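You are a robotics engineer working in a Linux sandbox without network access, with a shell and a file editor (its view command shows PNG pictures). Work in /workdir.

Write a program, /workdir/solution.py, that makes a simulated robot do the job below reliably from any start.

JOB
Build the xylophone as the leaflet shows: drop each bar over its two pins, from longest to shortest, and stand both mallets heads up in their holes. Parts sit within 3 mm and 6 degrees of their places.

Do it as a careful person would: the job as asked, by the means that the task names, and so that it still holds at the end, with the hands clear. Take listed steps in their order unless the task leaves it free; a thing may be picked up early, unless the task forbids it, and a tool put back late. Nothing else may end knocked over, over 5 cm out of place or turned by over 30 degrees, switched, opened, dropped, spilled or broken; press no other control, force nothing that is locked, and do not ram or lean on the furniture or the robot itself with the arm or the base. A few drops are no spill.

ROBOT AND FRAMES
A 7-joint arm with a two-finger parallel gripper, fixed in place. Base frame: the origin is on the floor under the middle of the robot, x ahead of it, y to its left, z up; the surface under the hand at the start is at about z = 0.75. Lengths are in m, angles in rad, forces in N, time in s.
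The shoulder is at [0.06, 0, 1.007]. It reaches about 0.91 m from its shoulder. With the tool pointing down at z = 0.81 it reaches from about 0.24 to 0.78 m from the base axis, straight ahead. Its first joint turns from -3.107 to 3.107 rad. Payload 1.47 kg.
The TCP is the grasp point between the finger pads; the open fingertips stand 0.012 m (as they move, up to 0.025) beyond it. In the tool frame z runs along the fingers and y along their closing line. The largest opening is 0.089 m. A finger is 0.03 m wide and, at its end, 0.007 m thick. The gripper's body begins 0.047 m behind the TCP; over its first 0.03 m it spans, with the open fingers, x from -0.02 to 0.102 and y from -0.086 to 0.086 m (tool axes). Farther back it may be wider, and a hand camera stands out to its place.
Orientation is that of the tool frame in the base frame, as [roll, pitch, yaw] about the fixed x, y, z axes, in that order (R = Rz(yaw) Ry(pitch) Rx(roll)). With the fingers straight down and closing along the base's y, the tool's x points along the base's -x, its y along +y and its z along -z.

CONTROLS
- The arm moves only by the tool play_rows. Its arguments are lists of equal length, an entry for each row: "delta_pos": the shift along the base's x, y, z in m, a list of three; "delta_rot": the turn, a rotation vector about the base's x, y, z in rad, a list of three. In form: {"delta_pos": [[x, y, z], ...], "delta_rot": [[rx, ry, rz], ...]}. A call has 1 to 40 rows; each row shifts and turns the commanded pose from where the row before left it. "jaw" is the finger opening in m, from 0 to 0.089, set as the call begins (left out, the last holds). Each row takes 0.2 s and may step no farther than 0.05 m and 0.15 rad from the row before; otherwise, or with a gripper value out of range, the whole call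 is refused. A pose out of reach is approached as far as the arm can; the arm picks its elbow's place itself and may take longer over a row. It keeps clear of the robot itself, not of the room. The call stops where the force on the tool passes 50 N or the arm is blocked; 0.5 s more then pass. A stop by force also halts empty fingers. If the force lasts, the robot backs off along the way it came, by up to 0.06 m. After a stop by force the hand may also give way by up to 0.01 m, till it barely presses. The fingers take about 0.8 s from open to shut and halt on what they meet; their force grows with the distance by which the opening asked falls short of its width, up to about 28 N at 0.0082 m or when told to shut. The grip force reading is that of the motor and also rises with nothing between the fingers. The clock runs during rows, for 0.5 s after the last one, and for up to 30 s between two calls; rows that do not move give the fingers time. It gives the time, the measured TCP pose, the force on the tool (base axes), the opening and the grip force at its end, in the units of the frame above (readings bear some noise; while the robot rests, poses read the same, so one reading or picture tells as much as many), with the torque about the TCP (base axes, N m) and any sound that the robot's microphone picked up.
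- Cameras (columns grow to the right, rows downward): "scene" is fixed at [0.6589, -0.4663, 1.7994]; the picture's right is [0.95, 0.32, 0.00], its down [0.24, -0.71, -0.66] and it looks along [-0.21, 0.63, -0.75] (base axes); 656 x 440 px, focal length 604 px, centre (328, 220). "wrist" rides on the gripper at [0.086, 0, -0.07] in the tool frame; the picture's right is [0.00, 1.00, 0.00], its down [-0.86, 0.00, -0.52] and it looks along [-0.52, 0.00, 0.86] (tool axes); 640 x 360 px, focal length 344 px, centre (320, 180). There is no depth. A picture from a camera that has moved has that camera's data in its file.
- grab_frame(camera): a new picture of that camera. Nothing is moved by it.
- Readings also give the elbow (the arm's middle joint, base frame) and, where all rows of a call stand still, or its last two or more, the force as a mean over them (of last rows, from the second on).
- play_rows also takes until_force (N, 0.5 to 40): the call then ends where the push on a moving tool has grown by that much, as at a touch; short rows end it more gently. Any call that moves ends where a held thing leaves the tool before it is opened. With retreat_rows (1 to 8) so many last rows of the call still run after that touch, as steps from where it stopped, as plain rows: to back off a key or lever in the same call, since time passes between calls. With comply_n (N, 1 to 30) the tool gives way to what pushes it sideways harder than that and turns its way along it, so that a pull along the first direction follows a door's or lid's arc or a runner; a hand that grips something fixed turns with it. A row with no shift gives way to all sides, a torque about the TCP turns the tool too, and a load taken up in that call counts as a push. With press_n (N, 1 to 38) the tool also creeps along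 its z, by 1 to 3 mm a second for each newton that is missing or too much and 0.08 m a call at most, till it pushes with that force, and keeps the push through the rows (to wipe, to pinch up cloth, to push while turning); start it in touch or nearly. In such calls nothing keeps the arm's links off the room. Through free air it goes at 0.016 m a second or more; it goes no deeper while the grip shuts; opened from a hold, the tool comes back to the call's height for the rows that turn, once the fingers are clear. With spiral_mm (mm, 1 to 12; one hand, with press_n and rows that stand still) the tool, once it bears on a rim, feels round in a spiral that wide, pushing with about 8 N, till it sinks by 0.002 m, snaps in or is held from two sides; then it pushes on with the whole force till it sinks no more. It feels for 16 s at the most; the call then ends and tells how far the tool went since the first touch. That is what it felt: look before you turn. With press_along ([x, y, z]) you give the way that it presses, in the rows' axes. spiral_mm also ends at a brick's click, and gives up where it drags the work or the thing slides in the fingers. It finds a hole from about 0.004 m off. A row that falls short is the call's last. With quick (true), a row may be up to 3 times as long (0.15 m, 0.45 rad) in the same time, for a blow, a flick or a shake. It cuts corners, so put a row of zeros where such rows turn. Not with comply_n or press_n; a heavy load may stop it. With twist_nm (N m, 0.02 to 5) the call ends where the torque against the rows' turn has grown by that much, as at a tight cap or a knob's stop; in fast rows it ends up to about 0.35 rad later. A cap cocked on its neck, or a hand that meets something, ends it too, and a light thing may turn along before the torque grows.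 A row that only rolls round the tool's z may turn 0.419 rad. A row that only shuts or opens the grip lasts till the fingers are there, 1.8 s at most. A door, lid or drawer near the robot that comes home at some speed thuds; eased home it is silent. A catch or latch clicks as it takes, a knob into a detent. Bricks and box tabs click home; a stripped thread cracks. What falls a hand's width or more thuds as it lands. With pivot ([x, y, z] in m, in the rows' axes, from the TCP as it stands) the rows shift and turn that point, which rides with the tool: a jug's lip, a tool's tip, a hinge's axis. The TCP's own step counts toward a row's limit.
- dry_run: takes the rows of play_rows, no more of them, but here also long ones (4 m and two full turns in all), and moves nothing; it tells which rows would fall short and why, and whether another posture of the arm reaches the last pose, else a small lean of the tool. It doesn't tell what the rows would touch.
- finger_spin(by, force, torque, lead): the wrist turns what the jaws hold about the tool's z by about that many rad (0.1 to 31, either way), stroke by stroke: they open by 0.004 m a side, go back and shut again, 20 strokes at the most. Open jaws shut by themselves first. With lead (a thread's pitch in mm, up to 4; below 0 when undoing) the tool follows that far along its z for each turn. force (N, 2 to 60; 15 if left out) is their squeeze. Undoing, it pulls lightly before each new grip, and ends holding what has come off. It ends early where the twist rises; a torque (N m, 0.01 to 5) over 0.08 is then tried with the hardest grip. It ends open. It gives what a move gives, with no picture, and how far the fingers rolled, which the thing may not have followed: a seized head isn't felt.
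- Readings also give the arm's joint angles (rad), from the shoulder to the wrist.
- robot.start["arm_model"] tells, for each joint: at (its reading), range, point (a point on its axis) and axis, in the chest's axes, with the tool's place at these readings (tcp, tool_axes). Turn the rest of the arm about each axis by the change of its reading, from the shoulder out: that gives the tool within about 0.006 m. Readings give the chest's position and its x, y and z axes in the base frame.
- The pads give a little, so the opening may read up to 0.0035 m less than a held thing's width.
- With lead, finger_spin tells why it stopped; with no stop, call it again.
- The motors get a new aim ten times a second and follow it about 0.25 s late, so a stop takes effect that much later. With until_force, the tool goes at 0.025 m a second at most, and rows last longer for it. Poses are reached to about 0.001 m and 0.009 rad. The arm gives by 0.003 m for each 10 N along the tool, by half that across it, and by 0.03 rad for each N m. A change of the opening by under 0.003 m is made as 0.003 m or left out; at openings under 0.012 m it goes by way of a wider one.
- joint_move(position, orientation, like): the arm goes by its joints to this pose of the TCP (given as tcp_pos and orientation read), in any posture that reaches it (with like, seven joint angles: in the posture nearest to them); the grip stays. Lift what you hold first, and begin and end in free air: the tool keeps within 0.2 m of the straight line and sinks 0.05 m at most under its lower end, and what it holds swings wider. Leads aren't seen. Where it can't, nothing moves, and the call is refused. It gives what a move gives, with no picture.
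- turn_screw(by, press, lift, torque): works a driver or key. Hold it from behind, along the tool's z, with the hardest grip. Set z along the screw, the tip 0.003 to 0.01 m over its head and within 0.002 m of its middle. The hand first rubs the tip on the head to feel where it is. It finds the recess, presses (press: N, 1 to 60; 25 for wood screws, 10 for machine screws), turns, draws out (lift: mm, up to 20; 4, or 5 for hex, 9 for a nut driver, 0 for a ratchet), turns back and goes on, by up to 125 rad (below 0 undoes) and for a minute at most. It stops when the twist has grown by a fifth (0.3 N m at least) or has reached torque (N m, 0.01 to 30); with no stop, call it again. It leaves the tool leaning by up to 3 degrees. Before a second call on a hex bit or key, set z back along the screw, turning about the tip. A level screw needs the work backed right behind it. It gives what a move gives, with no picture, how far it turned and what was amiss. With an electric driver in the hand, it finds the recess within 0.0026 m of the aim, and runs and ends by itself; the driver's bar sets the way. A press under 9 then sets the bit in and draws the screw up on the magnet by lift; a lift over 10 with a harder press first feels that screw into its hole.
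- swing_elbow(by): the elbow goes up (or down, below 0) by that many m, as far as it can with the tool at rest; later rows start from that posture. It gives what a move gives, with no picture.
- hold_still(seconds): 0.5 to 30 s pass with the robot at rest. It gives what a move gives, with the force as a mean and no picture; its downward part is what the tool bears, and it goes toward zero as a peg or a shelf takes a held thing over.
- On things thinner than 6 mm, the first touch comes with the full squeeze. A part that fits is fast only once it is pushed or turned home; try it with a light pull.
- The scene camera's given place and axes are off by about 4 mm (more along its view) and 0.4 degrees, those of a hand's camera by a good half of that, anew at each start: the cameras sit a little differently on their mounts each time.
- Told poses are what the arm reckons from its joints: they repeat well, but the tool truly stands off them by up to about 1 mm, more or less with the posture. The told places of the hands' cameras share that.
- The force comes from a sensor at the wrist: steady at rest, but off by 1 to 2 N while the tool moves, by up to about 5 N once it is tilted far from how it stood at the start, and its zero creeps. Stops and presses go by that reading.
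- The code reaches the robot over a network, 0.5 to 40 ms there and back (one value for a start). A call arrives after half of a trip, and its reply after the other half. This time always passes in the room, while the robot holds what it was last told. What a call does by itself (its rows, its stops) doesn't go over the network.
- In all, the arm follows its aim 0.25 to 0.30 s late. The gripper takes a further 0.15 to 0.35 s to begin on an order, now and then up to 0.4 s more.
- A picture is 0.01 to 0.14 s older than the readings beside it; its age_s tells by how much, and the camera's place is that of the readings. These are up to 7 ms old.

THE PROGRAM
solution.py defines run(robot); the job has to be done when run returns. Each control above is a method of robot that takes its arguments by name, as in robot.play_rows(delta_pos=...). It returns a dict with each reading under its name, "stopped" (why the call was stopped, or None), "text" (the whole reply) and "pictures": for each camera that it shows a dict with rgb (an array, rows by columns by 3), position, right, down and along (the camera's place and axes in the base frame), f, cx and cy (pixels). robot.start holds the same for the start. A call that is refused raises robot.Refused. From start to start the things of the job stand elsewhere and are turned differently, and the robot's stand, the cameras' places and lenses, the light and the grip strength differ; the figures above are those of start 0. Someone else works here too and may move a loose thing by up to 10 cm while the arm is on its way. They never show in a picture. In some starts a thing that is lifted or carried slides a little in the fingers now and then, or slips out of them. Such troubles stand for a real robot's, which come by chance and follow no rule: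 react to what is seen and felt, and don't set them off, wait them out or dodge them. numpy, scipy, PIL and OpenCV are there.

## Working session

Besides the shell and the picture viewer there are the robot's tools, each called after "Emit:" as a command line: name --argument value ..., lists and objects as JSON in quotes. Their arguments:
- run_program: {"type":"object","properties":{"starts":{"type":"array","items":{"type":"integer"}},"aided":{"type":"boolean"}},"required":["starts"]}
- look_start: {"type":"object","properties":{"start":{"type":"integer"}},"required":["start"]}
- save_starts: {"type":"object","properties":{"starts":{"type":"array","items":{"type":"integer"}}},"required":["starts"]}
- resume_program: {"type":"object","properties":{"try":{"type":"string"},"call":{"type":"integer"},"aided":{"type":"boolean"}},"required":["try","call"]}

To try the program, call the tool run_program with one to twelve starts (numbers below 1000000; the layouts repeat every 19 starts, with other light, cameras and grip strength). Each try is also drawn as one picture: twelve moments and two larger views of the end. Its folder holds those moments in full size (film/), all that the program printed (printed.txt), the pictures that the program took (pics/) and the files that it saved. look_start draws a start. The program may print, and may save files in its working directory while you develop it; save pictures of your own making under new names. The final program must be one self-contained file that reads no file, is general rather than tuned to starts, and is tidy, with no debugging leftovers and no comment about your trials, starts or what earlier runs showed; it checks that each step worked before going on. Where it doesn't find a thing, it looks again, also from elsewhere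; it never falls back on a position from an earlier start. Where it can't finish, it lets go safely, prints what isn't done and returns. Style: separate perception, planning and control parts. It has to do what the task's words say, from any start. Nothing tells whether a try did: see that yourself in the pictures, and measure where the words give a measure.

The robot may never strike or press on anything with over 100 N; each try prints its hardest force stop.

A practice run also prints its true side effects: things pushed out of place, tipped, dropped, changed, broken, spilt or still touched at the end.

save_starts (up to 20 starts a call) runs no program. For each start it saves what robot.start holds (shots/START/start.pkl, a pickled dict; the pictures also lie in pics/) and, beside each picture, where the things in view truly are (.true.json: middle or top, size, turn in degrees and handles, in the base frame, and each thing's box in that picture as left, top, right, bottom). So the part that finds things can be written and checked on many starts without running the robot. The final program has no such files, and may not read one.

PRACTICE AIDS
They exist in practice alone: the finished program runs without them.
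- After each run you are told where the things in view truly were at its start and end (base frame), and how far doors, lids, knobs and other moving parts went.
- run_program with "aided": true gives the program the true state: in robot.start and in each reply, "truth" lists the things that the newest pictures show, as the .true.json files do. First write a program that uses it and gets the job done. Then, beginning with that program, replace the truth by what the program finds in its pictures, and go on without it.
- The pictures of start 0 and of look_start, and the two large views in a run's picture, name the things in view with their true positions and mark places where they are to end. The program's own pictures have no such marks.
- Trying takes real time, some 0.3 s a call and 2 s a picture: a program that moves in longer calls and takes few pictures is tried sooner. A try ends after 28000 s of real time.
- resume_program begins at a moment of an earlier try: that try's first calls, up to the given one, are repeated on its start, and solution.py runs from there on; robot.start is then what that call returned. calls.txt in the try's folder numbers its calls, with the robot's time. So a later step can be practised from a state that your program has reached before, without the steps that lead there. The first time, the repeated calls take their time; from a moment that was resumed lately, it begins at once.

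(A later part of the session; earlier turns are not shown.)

```bash
cd /workdir && cat src/b_see.py
```

```text
# =============================================================================
# Perception
# =============================================================================

class View:
    """A picture, its camera's pose, and the solids that are known to be in the way."""

    def __init__(self, picture, screens=(), mount_error=Pose()):
        self.image = np.asarray(picture["rgb"], np.float32)
        axes = np.column_stack([picture["right"], picture["down"], picture["along"]])
        self.told = Pose(Rotation.from_matrix(axes).as_matrix(), picture["position"])
        self.camera = self.told @ mount_error
        self.focal = picture["f"]
        self.centre = np.array([picture["cx"], picture["cy"]]) - 0.5
        self.screens = list(screens)

    def behind(self, solids, margin=0.002):
        """The same view with these solids in the way too."""
        view = copy.copy(self)
        view.screens = self.screens + [box.grown(margin) for box in solids]
        return view

    def project(self, points):
        seen = self.camera.local(points)
        return self.centre + self.focal * seen[..., :2] / np.maximum(seen[..., 2:], 1e-3)

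    def shows(self, points, screens=(), border=3):
        pixels = self.project(points)
        shown = ((pixels > border) & (pixels < np.array(self.image.shape[1::-1]) - 1 - border)).all(-1)
        for box in itertools.chain(self.screens, screens):
            shown[shown] = ~box.hides(self.camera.t, points[shown])
        return shown

    def colours(self, pixels):
        grid = pixels.reshape(len(pixels), -1, 2).astype(np.float32)
        colours = cv2.remap(self.image, grid, None, cv2.INTER_LINEAR, borderMode=cv2.BORDER_REPLICATE)
        return colours.reshape(*pixels.shape[:-1], 3)


class TopView:
    """A picture redrawn from above, as if all in it lay at one height."""

    def __init__(self, view, z, cell, centre, radius):
        self.z, self.cell = z, cell
        self.corner = np.asarray(centre[:2]) - radius
        rows, columns = np.indices((int(2 * radius / cell),) * 2)
        points = self.point(np.stack([columns, rows], -1))
        self.image = view.colours(view.project(points))
        self.valid = view.shows(points, border=0)

    def point(self, cells):
        places = self.corner + self.cell * np.asarray(cells)
        return np.concatenate([places, np.full_like(places[..., :1], self.z)], -1)

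    def peaks(self, score, apart, count):
        """The (column, row) of the highest peaks that lie at least so far apart."""
        score, found = score.copy(), []
        while len(found) < count and score.max() > 0:
            found.append(cv2.minMaxLoc(score)[3])
            cv2.circle(score, found[-1], int(apart / self.cell), 0, -1)
        return found

    def match(self, terms, size, turns, apart, count, full_circle=True):
        """The best (score, pose) of a pattern, which is given as (map, region, weight) terms.

        A region tells from x and y in the pattern's axes what belongs to it; the score is
        the weighted sum of the maps' means over their regions.
        """
        span = self.cell * np.arange(-int(size / self.cell), int(size / self.cell) + 1)
        east, north = np.meshgrid(span, span)
        maps = {id(values): values for values, _, _ in terms}
        best, best_yaw = np.zeros((2,) + self.valid.shape, np.float32)
        for yaw in np.arange(turns) * (2 * np.pi if full_circle else np.pi) / turns:
            x, y = east * np.cos(yaw) + north * np.sin(yaw), north * np.cos(yaw) - east * np.sin(yaw)
            kernels = dict.fromkeys(maps, 0)
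            for values, region, weight in terms:
                inside = region(x, y)
                kernels[id(values)] += weight * inside / max(1, inside.sum())
            score = sum(cv2.filter2D(maps[key], -1, np.float32(kernels[key])) for key in maps)
            best_yaw[score > best] = yaw
            best = np.maximum(best, score)
        return [(best[row, column], Pose(turn(best_yaw[row, column] * Z), self.point((column, row))))
                for column, row in self.peaks(best, apart, count)]

    def masked(self, values, unseen=0.0):
        return np.where(self.valid, values, unseen).astype(np.float32)

    def lightness(self):
        light = np.log(self.image[..., :2].mean(-1) + 30)
        return self.masked(light, np.median(light))


def hue_and_saturation(colours):
    hsv = cv2.cvtColor(np.float32(colours).reshape(-1, 1, 3) / 255, cv2.COLOR_RGB2HSV)
    hsv = hsv.reshape(np.shape(colours))
    return hsv[..., 0], hsv[..., 1]


def hue_gap(hue, other):
    return np.abs((hue - other + 180) % 360 - 180)


def ramp(values, low, high):
    return np.clip((values - low) / (high - low), 0, 1)


def warmth(colours):
    return (colours[..., 0] - colours[..., 2]) / (colours.sum(-1) + 30)


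def triangulate(views, points):
    """Where the sight lines through the points meet, and by how much they miss it."""
    across = [np.eye(3) - np.outer(way, way)
              for way in (unit(point - view.camera.t) for view, point in zip(views, points))]
    meeting = np.linalg.solve(sum(across), sum(a @ view.camera.t for a, view in zip(across, views)))
    return meeting, max(np.linalg.norm(a @ (meeting - view.camera.t)) for a, view in zip(across, views))


# ---- fitting a model's outline to the edges in pictures ----

EdgeMatch = namedtuple("EdgeMatch", "point normal miss found part")
EDGE_CONTRAST = 5.0        # grey levels a pixel
EDGE_NOISE = 1.5           # pixels; it allows for errors that neighbouring samples share


def match_edges(view, model, pose, reach):
    """For each visible outline sample, how many pixels off the nearest clear edge lies."""
    edges = model.edges(pose.local(view.camera.t))
    shown = view.shows(pose.place(edges.point), [box.at(pose) for box in model.screens])
    local, along, brighter, part = (column[shown] for column in edges)
    if not shown.any():
        return EdgeMatch(local, np.zeros((0, 2)), np.zeros(0), np.zeros(0, bool), part)
    pixels = view.project(pose.place(local))
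    run = unit(view.project(pose.place(local + 1e-4 * along)) - pixels)
    normal = run[:, ::-1] * (1, -1)
    sign = np.sign(((view.project(pose.place(local + 1e-4 * brighter)) - pixels) * normal).sum(1))

    steps = np.arange(-reach - 1, reach + 1.1, 0.5)
    line = pixels[:, None] + steps[:, None] * normal[:, None]
    profile = np.mean([view.colours(line + k * run[:, None]) for k in (-1, 0, 1)], axis=0)
    slope = profile[:, 2:] - profile[:, :-2]
    strength = np.linalg.norm(slope, axis=2) / np.sqrt(3)
    strength[slope[..., 0] * sign[:, None] < 0] = 0
    before, here, after = strength[:, :-2], strength[:, 1:-1], strength[:, 2:]
    peak = (here > before) & (here >= after) & (here > EDGE_CONTRAST)
    merit = peak * np.sqrt(here) * np.exp(-(steps[2:-2] / reach) ** 2)
    best = np.arange(len(pixels)), merit.argmax(1)
    fine = 0.25 * (after[best] - before[best]) / np.maximum(2 * here[best] - before[best] - after[best], 1e-6)
    return EdgeMatch(local, normal, steps[2:-2][best[1]] + np.clip(fine, -0.25, 0.25), peak[best], part)


def edge_equations(view, model, pose, reach):
    """Weighted linear equations for a step of the pose (6 unknowns) and of the camera (6 more)."""
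    match = match_edges(view, model, pose, reach)
    seen = view.camera.local(pose.place(match.point))
    pull = view.focal / seen[:, 2:] * np.c_[match.normal, -(match.normal * seen[:, :2]).sum(1) / seen[:, 2]]
    pull_local = pull @ view.camera.R.T @ pose.R
    rows = np.c_[pull_local, np.cross(match.point, pull_local), -pull, -np.cross(seen, pull), match.miss]
    weight = match.found / np.sqrt(1 + (match.miss / (0.3 * reach)) ** 2) / EDGE_NOISE
    return rows * weight[:, None]


def fit_pose(model, pose, views, spread, reaches=(6, 4, 3, 2, 2), anchor=None):
    """The pose whose outline fits the views; it is drawn to the anchor within `spread`."""
    anchor, prior = anchor or pose, np.diag(1 / np.asarray(spread))
    for reach in reaches:
        rows = np.vstack([edge_equations(view, model, pose, reach) for view in views])
        step = np.linalg.lstsq(np.vstack([rows[:, :6], prior]),
                               np.r_[rows[:, 12], prior @ pose.offset(anchor)], rcond=None)[0]
        pose = pose.nudged(step)
    return pose


def support(model, pose, views, tolerance=1.0):
    """For each part in view, and for "all", the share of its outline that lies on an edge."""
    matches = [match_edges(view, model, pose, 2) for view in views]
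    good = np.concatenate([match.found & (np.abs(match.miss) < tolerance) for match in matches])
    part = np.concatenate([match.part for match in matches])
    shares = {name: good[part == name].mean() for name in set(part) if (part == name).sum() >= 6}
    return {**shares, "all": good.sum() / max(len(good), 30)}


def merit(model, pose, views, tolerance):
    """The support with each part counted alike."""
    return np.mean(list(support(model, pose, views, tolerance).values()))


# ---- the frame ----

ON_TABLE = (0.02, 0.02, 0.0006, 0.002, 0.002, 0.1)


def level(pose):
    """The same place and heading, flat on the table."""
    return Pose(turn(heading(pose.R[:, 0]) * Z), (pose.t[0], pose.t[1], TABLE_Z))


def frame_guesses(view, centre, radius, filled):
    """Poses at which warm wood, grey felt and the seated bars' colours lie as on the frame."""
    top = TopView(view, TABLE_Z + FRAME.BLOCK[3] + (0.006 if filled else 0), 0.003, centre, radius)
    hue, saturation = hue_and_saturation(top.image)
    wood = top.masked(ramp(warmth(top.image), 0.04, 0.16) * (hue_gap(hue, 38) < 24), 0.4)
    light = top.lightness()
    seated = [slot for slot in filled if slot.model is not MALLET]
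    covered = max((slot.pose.t[0] + 0.016 for slot in seated), default=FRAME.PLATE[1])

    def off_rail(x, y):
        return np.abs(y) - np.interp(x, (-0.2, 0.2), [FRAME.rail(1, end)[1] for end in (-0.2, 0.2)])

    def bare(x):
        return (x > covered) & (x < FRAME.BLOCK[0])

    def on(x, y, part, margin=0.0):
        return (x > part[0] - margin) & (x < part[1] + margin) & (np.abs(y) < part[2] + margin)

    def socket(x, y):
        return np.hypot(x - FRAME.SOCKET_X, np.abs(y) - FRAME.SOCKET_Y) < SOCKET.RADIUS

    def around(x, y):
        body = on(x, y, FRAME.BLOCK, 0.004) | on(x, y, FRAME.PLATE, 0.004) | (np.abs(x) < 0.19) & (off_rail(x, y) < 0.01)
        return (np.abs(x) < 0.22) & (np.abs(y) < 0.09) & ~body & ~on(x, y, (FRAME.PLATE[1], covered, 0.09))

    def felt(x, y):
        return bare(x) & (np.abs(off_rail(x, y)) < 0.004)

    def under(slot):
        return lambda x, y: (np.abs(x - slot.pose.t[0]) < Bar.WIDTH / 2) & (np.abs(y) < slot.model.length / 2)

    share = 1 - len(seated) / len(BARS)
    terms = [(wood, lambda x, y: bare(x) & (off_rail(x, y) < -0.008), share),
             (wood, felt, -0.7 * share), (light, felt, -0.6 * share),
             (wood, lambda x, y: on(x, y, FRAME.BLOCK), 0.4),
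             (light, lambda x, y: on(x, y, FRAME.BLOCK), 1.0 + 0.6 * share), (light, socket, -1.0),
             (light, lambda x, y: on(x, y, FRAME.PLATE), 0.6),
             (wood, around, -0.7), (light, around, -0.6)]
    for wave in (np.cos, np.sin):
        tint = top.masked(wave(np.radians(hue)) * ramp(saturation, 0.15, 0.4))
        terms += [(tint, under(slot), 0.35 * wave(np.radians(slot.model.hue))) for slot in seated]
    return [level(pose) for _, pose in top.match(terms, 0.24, 120, 0.02, 6)]


def fit_frame(guess, views, reaches=(8, 6, 4, 3, 2, 2)):
    return fit_pose(FRAME, guess, views, ON_TABLE, reaches, anchor=level(guess))


def fit_mount(frame, mount_error, views):
    """The frame's pose, the wrist camera's error on its mount, and how well they fit each view.

    At the end each view gets a small error of its own, as the arm stands a little off its readings.
    """
    errors = [mount_error] + [Pose()] * len(views)
    for reach, slack in ((8, 0.1), (6, 0.1), (4, 0.1), (3, 0.5), (2, 1), (2, 1), (2, 1)):
        spread = np.r_[0.02, 0.02, 0.0002, 0.001, 0.001, 0.1, [0.003] * 3, [0.004] * 3,
                       slack * np.tile([0.0004] * 3 + [0.0015] * 3, len(views))]
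        wanted = np.concatenate([frame.offset(level(frame))] + [error.offset(Pose()) for error in errors])
        blocks = [np.c_[np.diag(1 / spread), wanted / spread]]
        for view, own_error, own in zip(views, errors[1:], np.eye(len(views))):
            view.camera = view.told @ errors[0] @ own_error
            rows = edge_equations(view, FRAME, frame, reach)
            blocks.append(np.c_[rows[:, :12], np.kron(own, rows[:, 6:12]), rows[:, 12]])
        rows = np.vstack(blocks)
        steps = np.linalg.lstsq(rows[:, :-1], rows[:, -1], rcond=None)[0].reshape(-1, 6)
        frame, *errors = (pose.nudged(step) for pose, step in zip([frame] + errors, steps))
    return frame, errors[0], [support(FRAME, frame, [view], 0.7)["all"] for view in views]


def calibrate_mount(frame, views):
    """The best of the fits that begin with the camera at several depths on its mount."""
    return max((fit_mount(frame, Pose(t=depth * Z), views) for depth in np.arange(-0.006, 0.0061, 0.002)),
               key=lambda fit: sum(fit[2]))


def follow_frame(frame, view):
    """The frame's pose as a near view shows it, or None if it no longer stands there."""
    spread = (0.0015, 0.0015, 0.0006, 0.002, 0.002, 0.006)
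    fits = [fit_pose(FRAME, frame, [view], spread, reaches, anchor=level(frame))
            for reaches in ((2, 2, 2), (6, 4, 3, 2, 2), (16, 12, 8, 6, 4, 3, 2, 2))]
    best = max(fits, key=lambda pose: merit(FRAME, pose, [view], 1.0))
    return best if support(FRAME, best, [view])["all"] > 0.45 else None


# ---- bars ----

LYING_Z = TABLE_Z + 0.024       # about the height of things that lie on their boards
LOOSE = (0.01, 0.01, 0.01, 0.5, 0.3, 0.3)


def bar_guesses(view, bar, centre, radius):
    """Poses of strips with this bar's colour and size, the best first; for far views."""
    top = TopView(view, LYING_Z, 0.004, centre, radius)
    slack = 14 if hue_gap(bar.hue, 35) < 15 else bar.hue_slack      # orange and yellow are close to wood
    like = top.masked(ramp(hue_gap(hue_and_saturation(top.image)[0], bar.hue), slack, slack / 3)
                      * ramp(np.ptp(top.image, axis=-1), 15, 90))

    def within(x, y, margin):
        return (np.abs(x) < bar.length / 2 + margin) & (np.abs(y) < bar.WIDTH / 2 + margin)

    terms = [(like, lambda x, y: within(x, y, -0.002), 1.0),
             (like, lambda x, y: within(x, y, 0.03) & ~within(x, y, 0.012), -1.5)]
    return [pose for score, pose in top.match(terms, 0.115, 24, 0.07, 3, full_circle=False) if score > 0.12]


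def find_holes(view, centre, radius):
    """Small spots that differ from a plain surround: their places and that surround's colours."""
    top = TopView(view, centre[2], 0.001, centre, radius)
    smooth = cv2.GaussianBlur(top.image, None, 1.2)
    ring = np.array([np.roll(smooth, (round(7 * np.sin(a)), round(7 * np.cos(a))), (0, 1))
                     for a in np.arange(8) * np.pi / 4])
    surround = ring.mean(0)
    contrast = np.linalg.norm(smooth - surround, axis=-1)
    unevenness = np.linalg.norm(ring - surround, axis=-1).max(0)
    score = top.masked((contrast - unevenness - 8) / (np.linalg.norm(surround, axis=-1) + 40) - 0.05)
    holes = []
    for column, row in top.peaks(score * (hue_and_saturation(surround)[1] > 0.06), 0.008, 40):
        rows, columns = np.mgrid[row - 5:row + 6, column - 5:column + 6].clip(0, len(score) - 1)
        weight = np.linalg.norm(smooth[rows, columns] - surround[row, column], axis=-1)
        weight = ramp(weight / weight.max(), 0.35, 0.6)
        middle = np.average(columns, weights=weight), np.average(rows, weights=weight)
        holes.append((top.point(middle), surround[row, column]))
    return holes


def hole_pairs(view, holes, bar):
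    """The pairs of holes that may be this bar's, the likeliest first."""
    mine = [point for point, colour in holes if hue_gap(hue_and_saturation(colour)[0], bar.hue) < bar.hue_slack]
    pairs = []
    for first, second in itertools.combinations(mine, 2):
        stretch = np.linalg.norm(second - first) / (2 * bar.node)
        if not 0.75 < stretch < 1.45:
            continue
        line = first + np.r_[-0.22, np.linspace(0.15, 0.85, 9), 1.22][:, None] * (second - first)
        line = line[view.shows(line)]
        hue = hue_and_saturation(view.colours(view.project(line)))[0] if len(line) > 5 else np.full(1, np.nan)
        gaps = np.sort(hue_gap(hue, bar.hue)) / bar.hue_slack
        if gaps[-3:][0] < 1:
            pairs.append((2 * gaps.mean() + abs(stretch - 1) / 0.15, np.array([first, second])))
    return [pair for _, pair in sorted(pairs, key=lambda scored: scored[0])[:3]]


def pose_from_holes(pair):
    return Pose(axes_along(pair[1] - pair[0]), pair.mean(0))


def fit_bar(bar, guess, views):
    """The bar's pose and how well it fits; of the guess, only the line of the holes counts."""
    rolled = [guess.nudged(np.r_[0, 0, 0, roll, 0, 0]) for roll in np.radians(np.arange(-54, 55, 6))]
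    rolled.sort(key=lambda pose: -support(bar, pose, views, 1.6)["all"])
    fits = [fit_pose(bar, pose, views, LOOSE, (3, 3, 2, 2)) for pose in [guess] + rolled[:2]]
    return max(((pose, support(bar, pose, views)["all"]) for pose in fits), key=lambda fit: fit[1])


def bars_from_two_views(views, centre, bars):
    """The poses of those of the bars that both views show."""
    holes = [find_holes(view, centre, 0.22) for view in views]
    poses = {bar: bar_from_two_views(bar, views, holes) for bar in bars}
    return {bar: pose for bar, pose in poses.items() if pose is not None}


def bar_from_two_views(bar, views, holes):
    """The bar's pose, or None unless both views show it at the same place and in its true size."""
    best, best_support = None, 0.55
    for first, second in itertools.product(*(hole_pairs(v, h, bar) for v, h in zip(views, holes))):
        if (first[1] - first[0]) @ (second[1] - second[0]) < 0:
            second = second[::-1]
        points, misses = zip(*(triangulate(views, seen) for seen in zip(first, second)))
        if max(misses) < 0.0015 and abs(np.linalg.norm(points[1] - points[0]) - 2 * bar.node) < 0.002:
            pose, share = fit_bar(bar, pose_from_holes(np.array(points)), views)
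            if share > best_support and pose.tilt < 0.95:
                best, best_support = pose, share
    return best


# ---- mallets ----

ROUND = (0.01, 0.01, 0.01, 1e-4, 0.3, 0.3)


def mallet_guesses(view, centre, radius, cell):
    """Poses of pale sticks with a dark ball at one end, the best first."""
    top = TopView(view, centre[2], cell, centre, radius)
    light = top.lightness()
    hue, saturation = hue_and_saturation(top.image)
    wood = top.masked((hue_gap(hue, 42) < 22) * ramp(saturation, 0.08, 0.2) * ramp(saturation, 0.75, 0.6)
                      * ramp(top.image[..., 0], 70, 120))
    black = top.masked(ramp(top.image.max(-1), 150, 60) * ramp(warmth(top.image), 0.09, 0.03))
    middle = MALLET.LENGTH / 2

    def beside(x, y, side, near, far):
        return (x < middle - 0.004) & (x > middle - MALLET.SHAFT) & (side * y >= near) & (side * y < far)

    def head(x, y):
        return np.hypot(x - middle - MALLET.HEAD[0], y) < 0.009

    def shaft(x, y):
        return beside(x, y, 1, -0.0035, 0.0035)

    def past_tip(x, y):
        return (np.abs(x - middle - 0.009) < 0.005) & (np.abs(y) < 0.004)

    terms = [(light, shaft, 1.6), (light, head, -0.4), (light, past_tip, -0.2),
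             (wood, shaft, 0.6), (wood, head, -0.3), (black, head, 0.6), (black, shaft, -0.6)]
    for side in (-1, 1):
        flank = lambda x, y, side=side: beside(x, y, side, 0.008, 0.016)
        terms += [(light, flank, -0.5), (wood, flank, -0.2)]
    return [pose.nudged(np.r_[middle, 0, 0, 0, 0, 0])
            for score, pose in top.match(terms, 0.105, 120, 0.025, 6) if score > 0.9]


def mallet_fits(pose, views):
    shares = support(MALLET, pose, views, 1.3)
    return shares.get("shaft", 0) > 0.6 and shares.get("head", 0) > 0.3 and shares.get("tip", 0) > 0.3


def mallets_in(view, centre, radius):
    """The mallets that a wrist view shows at about the centre's height."""
    fits = [fit_pose(MALLET, guess, [view], (0.01, 0.01, 0.003, 1e-4, 0.04, 0.3), (7, 5, 4, 3, 2, 2))
            for guess in mallet_guesses(view, centre, radius, 0.002)]
    return [pose for pose in fits if mallet_fits(pose, [view])]


def mallet_from_two_views(views, centre):
    """A lying mallet's pose, or None unless both views show it at the same place."""
    for pair in itertools.product(*(mallets_in(view, centre, 0.2) for view in views)):
        (tip, head), misses = zip(*(triangulate(views, [pose.place(point) for pose in pair])
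                                    for point in (0 * X, MALLET.HEAD)))
        if max(misses) < 0.003 and abs(np.linalg.norm(tip - head) + MALLET.HEAD[0]) < 0.008:
            pose = fit_pose(MALLET, Pose(axes_along(tip - head), tip), views, ROUND, (4, 3, 2, 2))
            if mallet_fits(pose, views) and abs(pose.R[2, 0]) < 0.8:
                return pose
    return None


def leads(view, model, centre):
    """The places at which one view seems to show a loose part, the likeliest first."""
    if model is MALLET:
        return [pose.place(MALLET.MIDDLE) for pose in mallets_in(view, centre, 0.3)]
    return [pair.mean(0) for pair in hole_pairs(view, find_holes(view, centre, 0.3), model)]


# ---- what the hand holds, and what lies near where it is expected ----

def search_pose(model, expected, views, steps, spread):
    """Fits from the best few of the poses that the steps lead to; gives the pose and its support."""
    starts = sorted((expected.nudged(step) for step in steps), key=lambda pose: -merit(model, pose, views, 2.0))
    fits = [fit_pose(model, pose, views, spread, (6, 4, 3, 2, 2)) for pose in starts[:6]]
    best = max(fits, key=lambda pose: merit(model, pose, views, 0.8))
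    return best, support(model, best, views)


def pad_slides(pivot, along, across, tilts):
    """The steps by which a thing may have slid and swung between the pads."""
    for x, z, pitch in itertools.product(along, across, tilts):
        yield np.r_[np.array([x, 0, z]) + pivot - turn(pitch * Y) @ pivot, 0, pitch, 0]


def held_bar(bar, expected, view, tool):
    """The pose of the bar between the fingers, or None."""
    def sure(shares):
        return shares.get("hole", 0) > 0.55 and shares.get("side", 0) > 0.55

    spread = (0.004, 0.002, 0.002, 0.01, 0.06, 0.03)
    pose = fit_pose(bar, expected, [view], spread, (8, 6, 4, 3, 2, 2))
    if sure(support(bar, pose, [view])):
        return pose
    steps = pad_slides(expected.local(tool.place(0.02 * Z)), np.arange(-0.024, 0.025, 0.002),
                       (-0.005, -0.0025, 0, 0.0025), np.arange(-0.36, 0.37, 0.06))
    pose, shares = search_pose(bar, expected, [view], steps, spread)
    return pose if sure(shares) else None


def held_mallet(expected, view, tool):
    """The pose of the mallet between the fingers, or None."""
    def sure(shares):
        return shares.get("tip", 0) > 0.5 and shares.get("shaft", 0) > 0.5

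    pose = fit_pose(MALLET, expected, [view], (0.002, 0.002, 0.001, 1e-4, 0.012, 0.02), (5, 4, 3, 2, 2))
    if sure(support(MALLET, pose, [view])):
        return pose
    steps = pad_slides(expected.local(tool.place(0.012 * Z)), np.arange(-0.02, 0.021, 0.0015),
                       (0,), np.arange(-0.4, 0.41, 0.05))
    pose, shares = search_pose(MALLET, expected, [view], steps, (0.005, 0.002, 0.005, 1e-4, 0.06, 0.02))
    return pose if sure(shares) else None


def held_part(view, model, expected, tool):
    return held_mallet(expected, view, tool) if model is MALLET else held_bar(model, expected, view, tool)


def still_there(view, model, pose):
    """The pose of a loose part as a near view shows it, or None if it has gone from there."""
    now = fit_pose(model, pose, [view], (0.002, 0.002, 0.0005, 0.01, 0.01, 0.02), (5, 4, 3, 2))
    note("pre", pose.offset(now), support(model, now, [view]))
    return now if support(model, now, [view])["all"] > 0.5 else None


def with_tip_at_height(mallet, view, z, tool):
    """The held mallet's pose once a touch has told the height of its tip."""
    eye = view.camera.t
    tip = eye + (mallet.t - eye) * (z - eye[2]) / (mallet.t[2] - eye[2])
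    pinched = mallet.place(mallet.local(tool.t) * X)
    return Pose(axes_along(tip - pinched, mallet.R[:, 2]), tip)


def socket_centre(view, expected):
    """The middle of a socket's rim, which lies near the expected point and at its height."""
    pose = fit_pose(SOCKET, Pose(t=expected), [view], (0.004, 0.004) + (1e-5,) * 4, (8, 5, 3, 2, 2))
    note("socket", pose.t - expected, support(SOCKET, pose, [view]))
    return pose.t if support(SOCKET, pose, [view]).get("socket", 0) > 0.5 else expected


def lean_of(views, stand):
    """How far the head of a standing mallet is off upright, as a vector."""
    pose = fit_pose(MALLET, stand, views, (0.0005, 0.0007, 0.0007, 1e-4, 0.05, 0.05), (14, 10, 6, 3, 2, 2))
    note("lean", stand.offset(pose), support(MALLET, pose, views))
    return (pose.place(MALLET.HEAD) - stand.place(MALLET.HEAD)) * (1, 1, 0)


def is_at(model, pose, place):
    """Whether a measured pose is that of a part in its place; a single view tells heights roughly."""
    shift = pose.place(model.MIDDLE) - place.place(model.MIDDLE)
    cosine = pose.R[:, 0] @ place.R[:, 0]
    if model is MALLET:
        return cosine > np.cos(0.1) and np.linalg.norm(shift) < 0.008
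    return abs(cosine) > np.cos(0.06) and pose.tilt < 0.08 and np.all(np.abs(shift) < (0.0035, 0.0035, 0.0045))


def shows_in_place(view, model, place):
    """Whether the view shows a bar on its seat, or a mallet in its socket."""
    if model is MALLET:
        pose = fit_pose(model, place, [view], (0.004, 0.001, 0.001, 1e-4, 0.03, 0.03), (12, 8, 5, 3, 2, 2))
        shares = support(model, pose, [view], 1.3)
        seen = shares.get("shaft", 0) > 0.68 and shares.get("head", 0) > 0.5
    else:
        pose = fit_pose(model, place, [view], (0.003, 0.003, 0.002, 0.02, 0.05, 0.05), (5, 4, 3, 2, 2))
        shares = support(model, pose, [view])
        seen = shares.get("side", 0) > 0.65 and shares.get("end", 1) > 0.45
    note("in place", model.name, place.offset(pose), shares)
    return seen and is_at(model, pose, place)


def bare_places(view, centre):
    """Level poses on bare table with room for a part and the fingers, the nearest first."""
    top = TopView(view, TABLE_Z, 0.004, centre, 0.35)
    image, light = cv2.GaussianBlur(top.image, None, 0.8), top.lightness()
    tint = image / (image.sum(-1, keepdims=True) + 1)
    grey = top.valid & (hue_and_saturation(image)[1] < 0.25) & (image.max(-1) > 50)
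    if not grey.any():
        return []
    busy = top.masked((cv2.morphologyEx(light, cv2.MORPH_GRADIENT, np.ones((3, 3))) > 0.22)
                      | (np.abs(tint - np.median(tint[grey], axis=0)).sum(-1) > 0.07)
                      | (np.abs(light - np.median(light[grey])) > 0.4), 1.0)
    points = top.point(np.stack(np.indices(busy.shape)[::-1], -1))
    nearness = top.masked(1 - np.linalg.norm(points[..., :2] - centre[:2], axis=-1))
    terms = [(nearness, lambda x, y: np.hypot(x, y) < 0.01, 1.0),
             (busy, lambda x, y: (np.abs(x) < 0.1) & (np.abs(y) < 0.04), -8.0)]
    return [pose for score, pose in top.match(terms, 0.11, 12, 0.04, 6, full_circle=False) if score > 0.55]
```

```bash
cd /workdir && cat src/d_ctl.py src/e_job.py; cat dev/build.py
```

```text
# =============================================================================
# Control
# =============================================================================

SAFE_Z = 1.05           # the hand passes over everything on the table
CARRY_Z = 0.885         # a bar in the hand passes over the pins


class Setback(Exception):
    """A step didn't work out; it may be tried again."""


class Arm:
    """Moves the tool and takes pictures; keeps track of the commanded pose and of the load."""

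    def __init__(self, robot):
        self.robot, self.reading = robot, robot.start
        self.reach = Reach(robot.start)
        self.aim = self.pose
        self.mount_error = Pose()
        self.load = None        # the model of what the fingers hold
        self.in_hand = Pose()   # its pose in the tool frame

    @property
    def pose(self):
        return tool_pose(self.reading)

    @property
    def jaw(self):
        return self.reading["grip_width"]

    @property
    def joints(self):
        return self.reading["joint angles"]

    @property
    def load_pose(self):
        return self.pose @ self.in_hand

    @load_pose.setter
    def load_pose(self, pose):
        self.in_hand = self.pose.inverse() @ pose

    def load_solids(self):
        return solids_at(self.load, self.load_pose) if self.load else []

    def tool_for(self, load_pose):
        return load_pose @ self.in_hand.inverse()

    def check_load(self):
        if self.load is not None and self.jaw < 0.5 * self.load.GRIP_WIDTH:
            self.load = None
            raise Setback("it slipped out of the fingers")

    def scene_view(self):
        return View(self.robot.grab_frame(camera="scene")["pictures"]["scene"])

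    def wrist_view(self):
        """A picture from the hand, once that has come to rest."""
        self.reading = self.robot.hold_still(seconds=0.5)
        self.check_load()
        fingers = [box.grown(0.001).at(self.pose) for box in Hand.fingers(self.jaw)]
        return View(self.robot.grab_frame(camera="wrist")["pictures"]["wrist"], fingers, self.mount_error)

    def play(self, poses, step=0.045, **options):
        """Goes through the poses in straight lines; tells whether it got to the last one."""
        rows, before = [], self.aim
        for pose in poses:
            shift, rotation = pose.t - before.t, turn_vector(pose.R @ before.R.T)
            count = int(np.ceil(max(np.linalg.norm(shift) / step, np.linalg.norm(rotation) / 0.14) - 0.01))
            if count:
                rows += [(shift / count, rotation / count)] * count
                before = pose
        for first in range(0, len(rows), 40):
            shifts, rotations = (np.array(column) for column in zip(*rows[first:first + 40]))
            self.reading = self.robot.play_rows(delta_pos=shifts.tolist(), delta_rot=rotations.tolist(), **options)
            for shift, rotation in zip(shifts, rotations):
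                self.aim = Pose(turn(rotation) @ self.aim.R, self.aim.t + shift)
            lag = self.aim.offset(self.pose)
            arrived = not self.reading["stopped"] and np.linalg.norm(lag[:3]) < 0.003 and np.linalg.norm(lag[3:]) < 0.03
            # Each move lands a little off its aim, so the readings only slowly correct the book-keeping.
            self.aim = self.aim.nudged(0.15 * lag) if arrived else self.pose
            self.check_load()
            if not arrived:
                return False
        return True

    def move(self, *poses, **options):
        if not self.play(poses, **options):
            raise Setback(f"the arm fell short ({self.reading['stopped'] or 'out of reach'})")

    def travel(self, goal, z, **options):
        """To the goal by way of height z, with the elbow where the goal needs it."""
        joints = self.reach.joints(goal)
        if joints is not None:
            aside = self.reach.aside(joints)
            if abs(self.reach.aside(self.joints) - aside) > (0.07 if aside > 0.05 else 0.12):
                self.swing_elbow(aside if aside > 0.05 else 0.0, **options)
        self.move(*self.reach.route(self.aim, self.joints, goal, z), **options)

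    def swing_elbow(self, aside, **options):
        """Takes the hand up to free air and sets the elbow there."""
        stage = self.reach.staging(self.aim, SAFE_Z)
        self.move(*self.reach.route(self.aim, self.joints, stage, SAFE_Z), **options)
        joints = self.reach.solve(stage, aside)
        note("elbow", self.reach.aside(self.joints), aside)
        if joints is not None:
            with contextlib.suppress(self.robot.Refused):
                self.reading = self.robot.joint_move(position=list(self.reading["tcp_pos"]), like=joints.tolist(),
                                                     orientation=list(self.reading["orientation"]))
                self.aim = self.pose
                self.check_load()

    def feel(self, *poses, force=3.0, step=0.0015):
        """Goes slowly through the poses; tells whether a touch stopped it."""
        return not self.play(poses, step, until_force=force)

    def rise(self, z):
        self.play([self.reach.raised(self.aim, z)])

    def set_jaw(self, jaw):
        self.reading = self.robot.play_rows(delta_pos=[[0, 0, 0]], delta_rot=[[0, 0, 0]], jaw=jaw)

    def grip(self, model, pose):
        """Shuts the fingers on a part that lies at this pose."""
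        self.set_jaw(0.0)
        if not 0.6 * model.GRIP_WIDTH < self.jaw < model.GRIP_WIDTH + 0.006:
            raise Setback(f"the fingers shut at {self.jaw:.3f} m")
        self.load, self.in_hand = model, squared(model, self.pose.inverse() @ pose)

    def release(self, gap):
        self.load = None
        self.set_jaw(min(Hand.OPEN, self.jaw + gap))


# =============================================================================
# The job
# =============================================================================

ATTEMPTS = 6


class Workshop:
    """Finds the frame and the loose parts, and remembers where they were last seen."""

    def __init__(self, arm):
        self.arm, self.reach = arm, arm.reach
        self.frame = None
        self.loose_bars = {}
        self.filled = []

    @property
    def travel_z(self):
        tall = self.arm.load is MALLET or any(slot.model is MALLET for slot in self.filled)
        return SAFE_Z if tall else CARRY_Z

    @property
    def low_z(self):
        """The least height for a close look."""
        return max(CARRY_Z, self.travel_z - 0.08)

    def built(self, frame=None):
        """The solids of the bars and mallets that are in their places."""
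        return [box for slot in self.filled for box in solids_at(slot.model, (frame or self.frame) @ slot.pose)]

    def obstacles(self):
        return (solids_at(FRAME, self.frame) + self.built()
                + [box for bar, pose in self.loose_bars.items() for box in solids_at(bar, pose)])

    def view_from(self, tool):
        """The wrist camera's view from a pose, or None if the arm doesn't get there."""
        if tool is None:
            return None
        load = self.arm.load
        try:
            self.arm.travel(tool, max(self.travel_z, min(SAFE_Z, tool.t[2])), **({} if load else {"jaw": Hand.OPEN}))
        except Setback:
            if load is not self.arm.load:
                raise
            return None
        return self.arm.wrist_view()

    def survey(self, targets):
        """Looks at each target from a safe height; yields the target and the view."""
        seen = []
        for target in targets:
            if all(np.linalg.norm(target - other) > 0.05 for other in seen):
                seen.append(target)
                view = self.view_from(look_pose(self.reach, target, 0.3, lowest=SAFE_Z))
                if view is not None:
                    yield target, view

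    def all_around(self, bearing):
        """Targets that cover what the arm can reach, from a bearing outward."""
        for swing, radius in itertools.product((0, 0.45, -0.45, 0.9, -0.9, 1.35, -1.35), (0.42, 0.68)):
            if abs(bearing + swing) < 2.6:
                yield at_z(self.reach.shoulder + radius * turn((bearing + swing) * Z)[:, 0], LYING_Z)

    # ---- the frame ----

    def frame_in(self, view, centre, radius, least):
        """The frame's pose, if at least that share of its outline is to be seen."""
        guesses = ([self.frame] if self.frame else []) + frame_guesses(view, centre, radius, self.filled)
        fits = [fit_frame(guess, [view.behind(self.built(guess))]) for guess in guesses]
        shares = [support(FRAME, pose, [view.behind(self.built(pose))])["all"] for pose in fits]
        note("frame", np.array(shares))
        return fits[int(np.argmax(shares))] if max(shares, default=0) > least else None

    def frame_hints(self):
        """Where to look for the frame: where it was, where the scene camera shows it, all around."""
        if self.frame is not None:
            yield self.frame.t
        for target in self.all_around(0.6):
            pose = self.frame_in(self.arm.scene_view(), self.reach.shoulder, 0.9, 0.4)
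            if pose is not None:
                yield pose.t
            yield target

    def find_frame(self):
        for target, view in self.survey(self.frame_hints()):
            pose = self.frame_in(view.behind(self.arm.load_solids()), target, 0.4, 0.62)
            if pose is not None:
                self.frame = pose
                return
        raise Setback("the frame isn't to be seen")

    def frame_views(self, lowest, distance):
        """Views of the frame with the hand turned three ways."""
        for swing, pitch in ((1.5, 0), (0, 0.5), (-1.5, 0)):
            target = self.frame.place(0.045 * Z)
            tool = looking_at(target, self.reach.bearing(target) + swing, pitch, distance)
            view = self.view_from(self.reach.raised(tool, lowest))
            if view is not None:
                yield view

    def calibrate(self):
        """Learns how the wrist camera sits on its mount."""
        views = [*self.frame_views(CARRY_Z, 0.26), *itertools.islice(self.frame_views(CARRY_Z - 0.01, 0.17), 1)]
        frame, mount_error, shares = calibrate_mount(self.frame, views)
        note("calibrated", frame, Pose().offset(mount_error), shares)
        if len(shares) < 3 or min(shares) < 0.45:
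            raise Setback("the views of the frame don't agree")
        self.frame, self.arm.mount_error = frame, mount_error

    def track_frame(self, view, hidden=()):
        """Refines the frame's pose from a near view; tells whether it still stands there."""
        pose = follow_frame(self.frame, view.behind([*self.built(), *hidden]))
        note("track", pose and self.frame.offset(pose), support(FRAME, pose or self.frame, [view.behind([*self.built(), *hidden])]))
        self.frame = pose or self.frame
        return pose is not None

    def around(self, slot, view):
        """The view with the block and the other mallet in the way of the slot's part."""
        others = [box for other in self.filled if other is not slot and other.model is MALLET
                  for box in solids_at(MALLET, self.frame @ other.pose)]
        return view.behind([FRAME.screens[0].at(self.frame), *others], 0)

    def sits(self, slot, view):
        """Whether the view shows the slot's part in its place."""
        return shows_in_place(self.around(slot, view), slot.model, self.frame @ slot.pose)

    def missing(self, slots):
        """Those of the slots whose parts aren't seen in their places from any side."""
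        self.find_frame()
        for view in self.frame_views(SAFE_Z, 0.38):
            self.track_frame(view)
            slots = [slot for slot in slots if not self.sits(slot, view)]
            if not slots:
                break
        return slots

    def leans(self):
        """For each standing mallet, how far its head is off upright."""
        middle = self.frame.place((FRAME.SOCKET_X, 0, 0.1))
        views = [self.view_from(look_pose(self.reach, middle, 0.24, aside, SAFE_Z)) for aside in (0.08, -0.08)]
        views = [view for view in views if view and self.track_frame(view)]
        if not views:
            raise Setback("the mallets aren't to be seen")
        return [(slot, lean_of([self.around(slot, view) for view in views], self.frame @ slot.pose))
                for slot in self.filled if slot.model is MALLET]

    # ---- loose parts ----

    def part_hints(self, model, last_seen):
        """Where to look for a part: where it was, where the scene camera shows its like, all around."""
        yield from (at_z(point, LYING_Z) for point in last_seen)
        for _ in range(2):
            scene, centre = self.arm.scene_view(), at_z(self.frame.t, LYING_Z)
            guesses = (mallet_guesses(scene, centre, 0.65, 0.003)[:3] if model is MALLET
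                       else bar_guesses(scene, model, centre, 0.65)[:2])
            yield from (pose.place(model.MIDDLE) for pose in guesses)
            yield self.frame.place(FRAME.PIN_TOP * Z)
        yield from (pose.t for pose in list(self.loose_bars.values()))
        yield from self.all_around(self.reach.bearing(self.frame.t))

    def locate(self, model, last_seen):
        """The exact pose of a loose part. The hand goes low only where the part is known to be."""
        known = self.loose_bars.pop(model, None)
        pose = known and self.measure(model, known.t, self.low_z)
        if pose:
            return pose
        for target, view in self.survey(self.part_hints(model, last_seen + ([known.t] if known else []))):
            for lead in leads(view, model, target)[:2]:
                rough = self.measure(model, lead, SAFE_Z)
                if rough:
                    return self.measure(model, rough.place(model.MIDDLE), self.low_z) or rough
        raise Setback("it isn't to be seen")

    def measure(self, model, target, lowest):
        """The part's pose if two views of the place show it; other bars there are noted."""
        views = [self.view_from(look_pose(self.reach, target, 0.24, aside, lowest)) for aside in (0.05, -0.05)]
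        if None in views:
            return None
        if model is MALLET:
            pose = mallet_from_two_views(views, target)
        else:
            found = bars_from_two_views(views, target, set(BARS) - {slot.model for slot in self.filled})
            pose = found.pop(model, None)
            self.loose_bars.update(found)
        note("measure", model.name, target, lowest, pose)
        return pose


class Builder:
    """Takes the parts one by one to their places and checks each."""

    def __init__(self, robot):
        self.arm = Arm(robot)
        self.reach = self.arm.reach
        self.shop = Workshop(self.arm)
        self.setbacks = (Setback, robot.Refused, np.linalg.LinAlgError)
        self.last_seen = []     # where the part of this step has been
        self.tried = []         # the tool poses at which it has been reached for

    def build(self):
        """Fills the slots in their order, then looks the work over and mends it."""
        shop = self.shop
        if not self.persist("finding the frame", self.get_ready):
            return
        for _ in range(2):
            for slot in SLOTS:
                if slot not in shop.filled and not self.persist(slot.name, self.fill, slot):
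                    return
            self.persist("looking it over", self.look_over)
            if len(shop.filled) == len(SLOTS):
                self.persist("setting the mallets upright", self.right_mallets)
                return

    def persist(self, name, step, *arguments):
        """Tries a step till it works; tells whether it did."""
        self.last_seen, self.tried = [], []
        for _ in range(ATTEMPTS):
            try:
                step(*arguments)
                print(f"{name}: done")
                return True
            except self.setbacks as setback:
                print(f"{name}: {setback}")
                if self.tried:
                    self.last_seen.insert(0, self.arm.pose.t)
                self.free_hand()
        return False

    def get_ready(self):
        self.shop.find_frame()
        self.shop.calibrate()

    def look_over(self):
        missing = self.shop.missing(self.shop.filled)
        self.shop.filled = [slot for slot in self.shop.filled if slot not in missing]

    def fill(self, slot):
        """Fetches the slot's part and puts it in, unless an earlier attempt has left it there."""
        shop = self.shop
        if not self.tried or shop.missing([slot]):
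            pose = shop.locate(slot.model, self.last_seen)
            if not is_at(slot.model, pose, shop.frame @ slot.pose):
                self.take(slot.model, pose)
                (self.stand_mallet if slot.model is MALLET else self.lay_bar)(slot)
        shop.filled.append(slot)

    # ---- taking and putting down ----

    def take(self, model, pose):
        """Grips a loose part and lifts it."""
        arm, shop = self.arm, self.shop
        self.last_seen = [pose.place(model.MIDDLE)]
        grasp = plan_grasp(self.reach, model, pose, shop.obstacles(), self.tried)
        if grasp is None:
            raise Setback("there is no way to grip it")
        note("grasp", model.name, pose, np.degrees(tool_angles(grasp.tool.R)), grasp.jaw, grasp.tool.t)
        arm.travel(backed_off(grasp.tool), shop.travel_z, jaw=grasp.jaw)
        now = still_there(arm.wrist_view(), model, pose)
        if now is None:
            raise Setback("it has been moved")
        tool = now @ pose.inverse() @ grasp.tool
        self.tried.append(tool)
        if arm.feel(backed_off(tool, 0.02), step=0.005) or arm.feel(tool, step=0.002):
            note("touched", arm.pose.local(tool.t))
            if arm.pose.local(tool.t)[2] > 0.0045:
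                arm.play([backed_off(arm.aim, 0.02)])
                raise Setback("a finger met something")
            arm.move(arm.aim.shifted(0.0006 * Z))
        arm.grip(model, now)
        note("gripped", arm.jaw, now.offset(arm.load_pose))
        arm.move(arm.aim.shifted(0.02 * Z), step=0.01)

    def free_hand(self):
        """Lays down what the hand holds, and takes the hand up."""
        arm = self.arm
        for attempt in range(3):
            try:
                if arm.load:
                    self.lay_down(self.bare_spot() if attempt == 0 else None)
                elif arm.pose.t[2] < CARRY_Z:
                    arm.release(0.005)
                arm.rise(self.shop.travel_z)
                return
            except self.setbacks as setback:
                print(f"putting down: {setback}")

    def bare_spot(self):
        """A tool pose that lays the load on bare table, or None."""
        arm, shop = self.arm, self.shop
        middle = arm.in_hand.nudged(np.r_[arm.load.MIDDLE, 0, 0, 0])
        targets = [at_z(self.tried[-1].t, TABLE_Z), *shop.all_around(self.reach.bearing(self.tried[-1].t))]
        for target, view in shop.survey(targets[:5]):
            tool = plan_lay_down(self.reach, bare_places(view.behind(arm.load_solids(), 0.005), target),
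                                 middle, shop.obstacles())
            if tool is not None:
                return tool
        return None

    def lay_down(self, tool):
        """Lowers the load at that tool pose, or else where it was taken, till it touches; lets go."""
        arm, tool = self.arm, tool or self.tried[-1]
        arm.travel(tool.shifted((0.1 if arm.load is MALLET else 0.05) * Z), self.shop.travel_z)
        arm.feel(tool.shifted(-0.008 * Z), force=2.5, step=0.003)
        arm.release(0.012)
        self.last_seen = [tool.t]

    def see_load(self):
        """Measures how the load sits in the fingers; gives the view."""
        arm = self.arm
        view = arm.wrist_view()
        held = held_part(view, arm.load, arm.load_pose, arm.pose)
        if held is None:
            raise Setback("it has shifted too far in the fingers")
        note("held", arm.load_pose.offset(held), support(arm.load, held, [view]))
        arm.load_pose = held
        return view

    def line_up(self, slot, height):
        """Brings the load that high over its slot and looks at both; gives the pose that it is to have."""
        arm, shop = self.arm, self.shop
        for _ in range(3):
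            goal = plan_place(self.reach, slot.model, shop.frame @ slot.pose, arm.in_hand, shop.obstacles())
            if goal is None:
                raise Setback("its place is out of reach")
            note("place", np.degrees(tool_angles(arm.tool_for(goal).R)))
            place, hover = shop.frame.inverse() @ goal, arm.tool_for(goal).shifted(height * Z)
            step = arm.aim.offset(hover)
            if np.linalg.norm(step[:3]) > 0.025 or np.linalg.norm(step[3:]) > 0.3:
                arm.travel(self.reach.raised(hover, shop.travel_z), shop.travel_z)
            if arm.feel(hover, force=6, step=0.005):
                note("touched on the way down", arm.pose.t - hover.t)
                arm.move(arm.aim.shifted(0.012 * Z))
            if shop.track_frame(self.see_load(), arm.load_solids()):
                return shop.frame @ place
            shop.find_frame()
        raise Setback("the frame isn't where it was seen")

    # ---- bars ----

    def lay_bar(self, slot):
        arm, shop = self.arm, self.shop
        if abs(arm.jaw - Bar.WIDTH) > 0.0012:
            raise Setback("it sits askew in the fingers")
        if not any(self.thread_bar(slot, offset) for offset in TRIAL_OFFSETS):
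            raise Setback("it doesn't go over its pins")
        arm.release(0.005)
        arm.move(arm.aim.shifted(0.02 * Z), step=0.01)
        arm.rise(arm.aim.t[2] + 0.06)
        view = arm.wrist_view()
        shop.track_frame(view, solids_at(slot.model, shop.frame @ slot.pose))
        if not shop.sits(slot, view):
            raise Setback("it doesn't lie on its seat")

    def thread_bar(self, slot, offset):
        """Lowers the bar over its pins; tells whether both have gone into the holes."""
        arm, pins = self.arm, FRAME.PIN_TOP - FRAME.FELT_TOP
        seat = self.line_up(slot, pins + 0.012)
        tool = arm.tool_for(seat).shifted(offset)
        end = tool.shifted(release_height(tool, seat) * Z)
        arm.feel(tool.shifted((pins + 0.005) * Z), end, force=4)
        note("lowered", arm.pose.t - end.t, end.t[2] - tool.t[2], arm.reading["contact_force"])
        if arm.pose.t[2] - end.t[2] < 0.003:
            held = held_part(arm.wrist_view(), arm.load, arm.load_pose, arm.pose)
            note("down", held and arm.load_pose.offset(held))
            if held is None or held.tilt < 0.1:
                return True
        arm.move(tool.shifted((pins + 0.012) * Z), step=0.01)
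        return False

    # ---- mallets ----

    def stand_mallet(self, slot):
        arm, shop = self.arm, self.shop
        if not any(self.sink_mallet(slot, 0.6 * offset) for offset in TRIAL_OFFSETS):
            raise Setback("it doesn't go into its hole")
        arm.release(0.02)
        arm.move(backed_off(arm.aim, 0.07), step=0.015)
        view = arm.wrist_view()
        shop.track_frame(view, solids_at(MALLET, shop.frame @ slot.pose))
        arm.rise(SAFE_Z)
        if not shop.sits(slot, view):
            raise Setback("it doesn't stand in its hole")

    def sink_mallet(self, slot, offset):
        """Lowers the mallet into its socket; tells whether it is well inside."""
        arm = self.arm
        stand = self.touch_block(self.line_up(slot, SOCKET.DEPTH + 0.012))
        tool = arm.tool_for(stand).shifted(offset)
        arm.move(arm.aim.shifted(0.004 * Z), tool.shifted((SOCKET.DEPTH + 0.004) * Z), step=0.005)
        arm.feel(tool.shifted(0.006 * Z), force=8)
        if arm.pose.t[2] - tool.t[2] < 0.008:
            arm.feel(tool.shifted(-0.004 * Z), force=4, step=0.001)
        note("lowered", arm.pose.t - tool.t, arm.reading["contact_force"])
        if arm.pose.t[2] - tool.t[2] < SOCKET.DEPTH / 2:
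            return True
        arm.move(tool.shifted((SOCKET.DEPTH + 0.012) * Z), step=0.01)
        return False

    def touch_block(self, stand):
        """Rests the tip beside the socket, where one picture shows just how far apart they are.

        Gives the pose of the mallet in that socket.
        """
        arm, rim = self.arm, stand.t + SOCKET.DEPTH * Z
        across = unit(arm.tool_for(stand).R[:, 1] * (1, 1, 0))
        outward = rim - self.shop.frame.place(FRAME.SOCKET_X * X)
        beside = arm.tool_for(stand).shifted(np.copysign(0.014, across @ outward) * across + SOCKET.DEPTH * Z)
        if not arm.feel(beside.shifted(0.009 * Z), step=0.004):
            if not arm.feel(beside.shifted(-0.01 * Z), step=0.001):
                raise Setback("its tip doesn't meet the block")
        note("probe", arm.pose.t - beside.t)
        view = arm.wrist_view()
        held = held_part(view, MALLET, arm.load_pose, arm.pose)
        note("at the touch", held and arm.load_pose.offset(held))
        note("by the touch", arm.load_pose.offset(with_tip_at_height(held or arm.load_pose, view, rim[2], arm.pose)))
        arm.load_pose = with_tip_at_height(held or arm.load_pose, view, rim[2], arm.pose)
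        return stand.shifted(socket_centre(view.behind(arm.load_solids(), 0), rim) - rim)

    def right_mallets(self):
        """Brings a mallet that leans in its socket upright, by closing the fingers round its head."""
        arm, shop = self.arm, self.shop
        for _ in range(3):
            slot, lean = max(shop.leans(), key=lambda entry: np.linalg.norm(entry[1]))
            if np.linalg.norm(lean) < 0.003:
                return
            tool = plan_righting(self.reach, (shop.frame @ slot.pose).place(MALLET.HEAD), lean)
            if tool is None:
                break
            arm.travel(backed_off(tool, 0.03), SAFE_Z, jaw=0.046)
            if not arm.feel(tool):
                arm.set_jaw(2 * MALLET.HEAD_RADIUS + 0.001)
                arm.set_jaw(0.036)
            arm.move(backed_off(tool, 0.03), step=0.01)
            arm.rise(SAFE_Z)
        print("A mallet leans a little in its hole.")


def run(robot):
    builder = Builder(robot)
    try:
        builder.build()
    except Exception as error:
        note(__import__("traceback").format_exc())
        print(f"Stopped by an error: {error!r}")
    builder.free_hand()
    undone = [slot.name for slot in SLOTS if slot not in builder.shop.filled]
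    print("Not done: " + ", ".join(undone) if undone else "The xylophone is built.")
import glob,sys,re
src=''.join(open(f).read() for f in sorted(glob.glob('/workdir/src/[a-e]_*.py')))
if '--exp' in sys.argv: src+=open(sys.argv[-1]).read()
if '--log' in sys.argv or '--exp' in sys.argv: src+=open('/workdir/dev/devtail.py').read()
else: src=re.sub(r'^ *note\(.*\n','',src,flags=re.M)
open('/workdir/solution.py','w').write(src); compile(src,'s','exec'); print(len(src.split('\n')),'lines')
```

```bash
cd /workdir && python3 dev/build.py --log && cat dev/devtail.py
```

```text
1845 lines


# ---- development only ----
import pickle as _pickle
_LOG = []
_NOTES = []
def _fmt(a):
    if isinstance(a, Pose):
        return f"[{a.t[0]:.4f} {a.t[1]:.4f} {a.t[2]:.4f} yaw {np.degrees(heading(a.R[:,0])):.1f} pitch {np.degrees(np.arcsin(a.R[2,0])):.1f} roll {np.degrees(np.arcsin(a.R[2,1])):.1f}]"
    if isinstance(a, dict):
        return " ".join(f"{k}={v:.2f}" for k, v in sorted(a.items()))
    if isinstance(a, (float, np.floating)):
        return f"{a:.4f}"
    if isinstance(a, np.ndarray) and a.shape == (6,):
        return "mm" + str(np.round(a[:3] * 1000, 1).tolist()) + " deg" + str(np.round(np.degrees(a[3:]), 1).tolist())
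    if isinstance(a, (np.ndarray, list, tuple)):
        return str(np.round(np.array(a, float), 4).tolist())
    return str(a)
def note(*a):
    _NOTES.append(" ".join([f"   #{len(_LOG)}/p{sum(e[0]=='grab_frame' for e in _LOG)}"] + [_fmt(x) for x in a]))
_print = print
def print(*a):
    _NOTES.append(" ".join(map(str, a)))
    if not str(a[0]).endswith(": done"): _print(*a)
class _Rec:
    def __init__(s, robot):
        s._r = robot; s.start = robot.start; s.Refused = robot.Refused
    def __getattr__(s, name):
        def call(**kw):
            try:
                r = getattr(s._r, name)(**kw)
            except s._r.Refused as e:
                _LOG.append((name, kw, str(e))); raise
            _LOG.append((name, kw, {k: ({c: {a: b for a, b in p.items() if a != "rgb"} for c, p in v.items()} if k == "pictures" else v) for k, v in r.items()}))
            odd = [l for l in r["text"].split("\n") if not l.startswith(("time_s", "tcp_pos", "orient", "contact_f", "torque", "grip_w", "grasp_f", "joint ang", "elbow", "joints allow", "chest", "mean force", "taken")) and "changed by as much" not in l]
            if odd: note("ROBOT", " | ".join(odd)[:260], r.get("joint angles"))
            return r
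        return call
_run = run
def run(robot):
    try:
        _run(_Rec(robot))
    finally:
        open("notes.txt", "w").write("\n".join(_NOTES) + "\n")
        _pickle.dump((robot.start, _LOG), open("log.pkl", "wb"))
```

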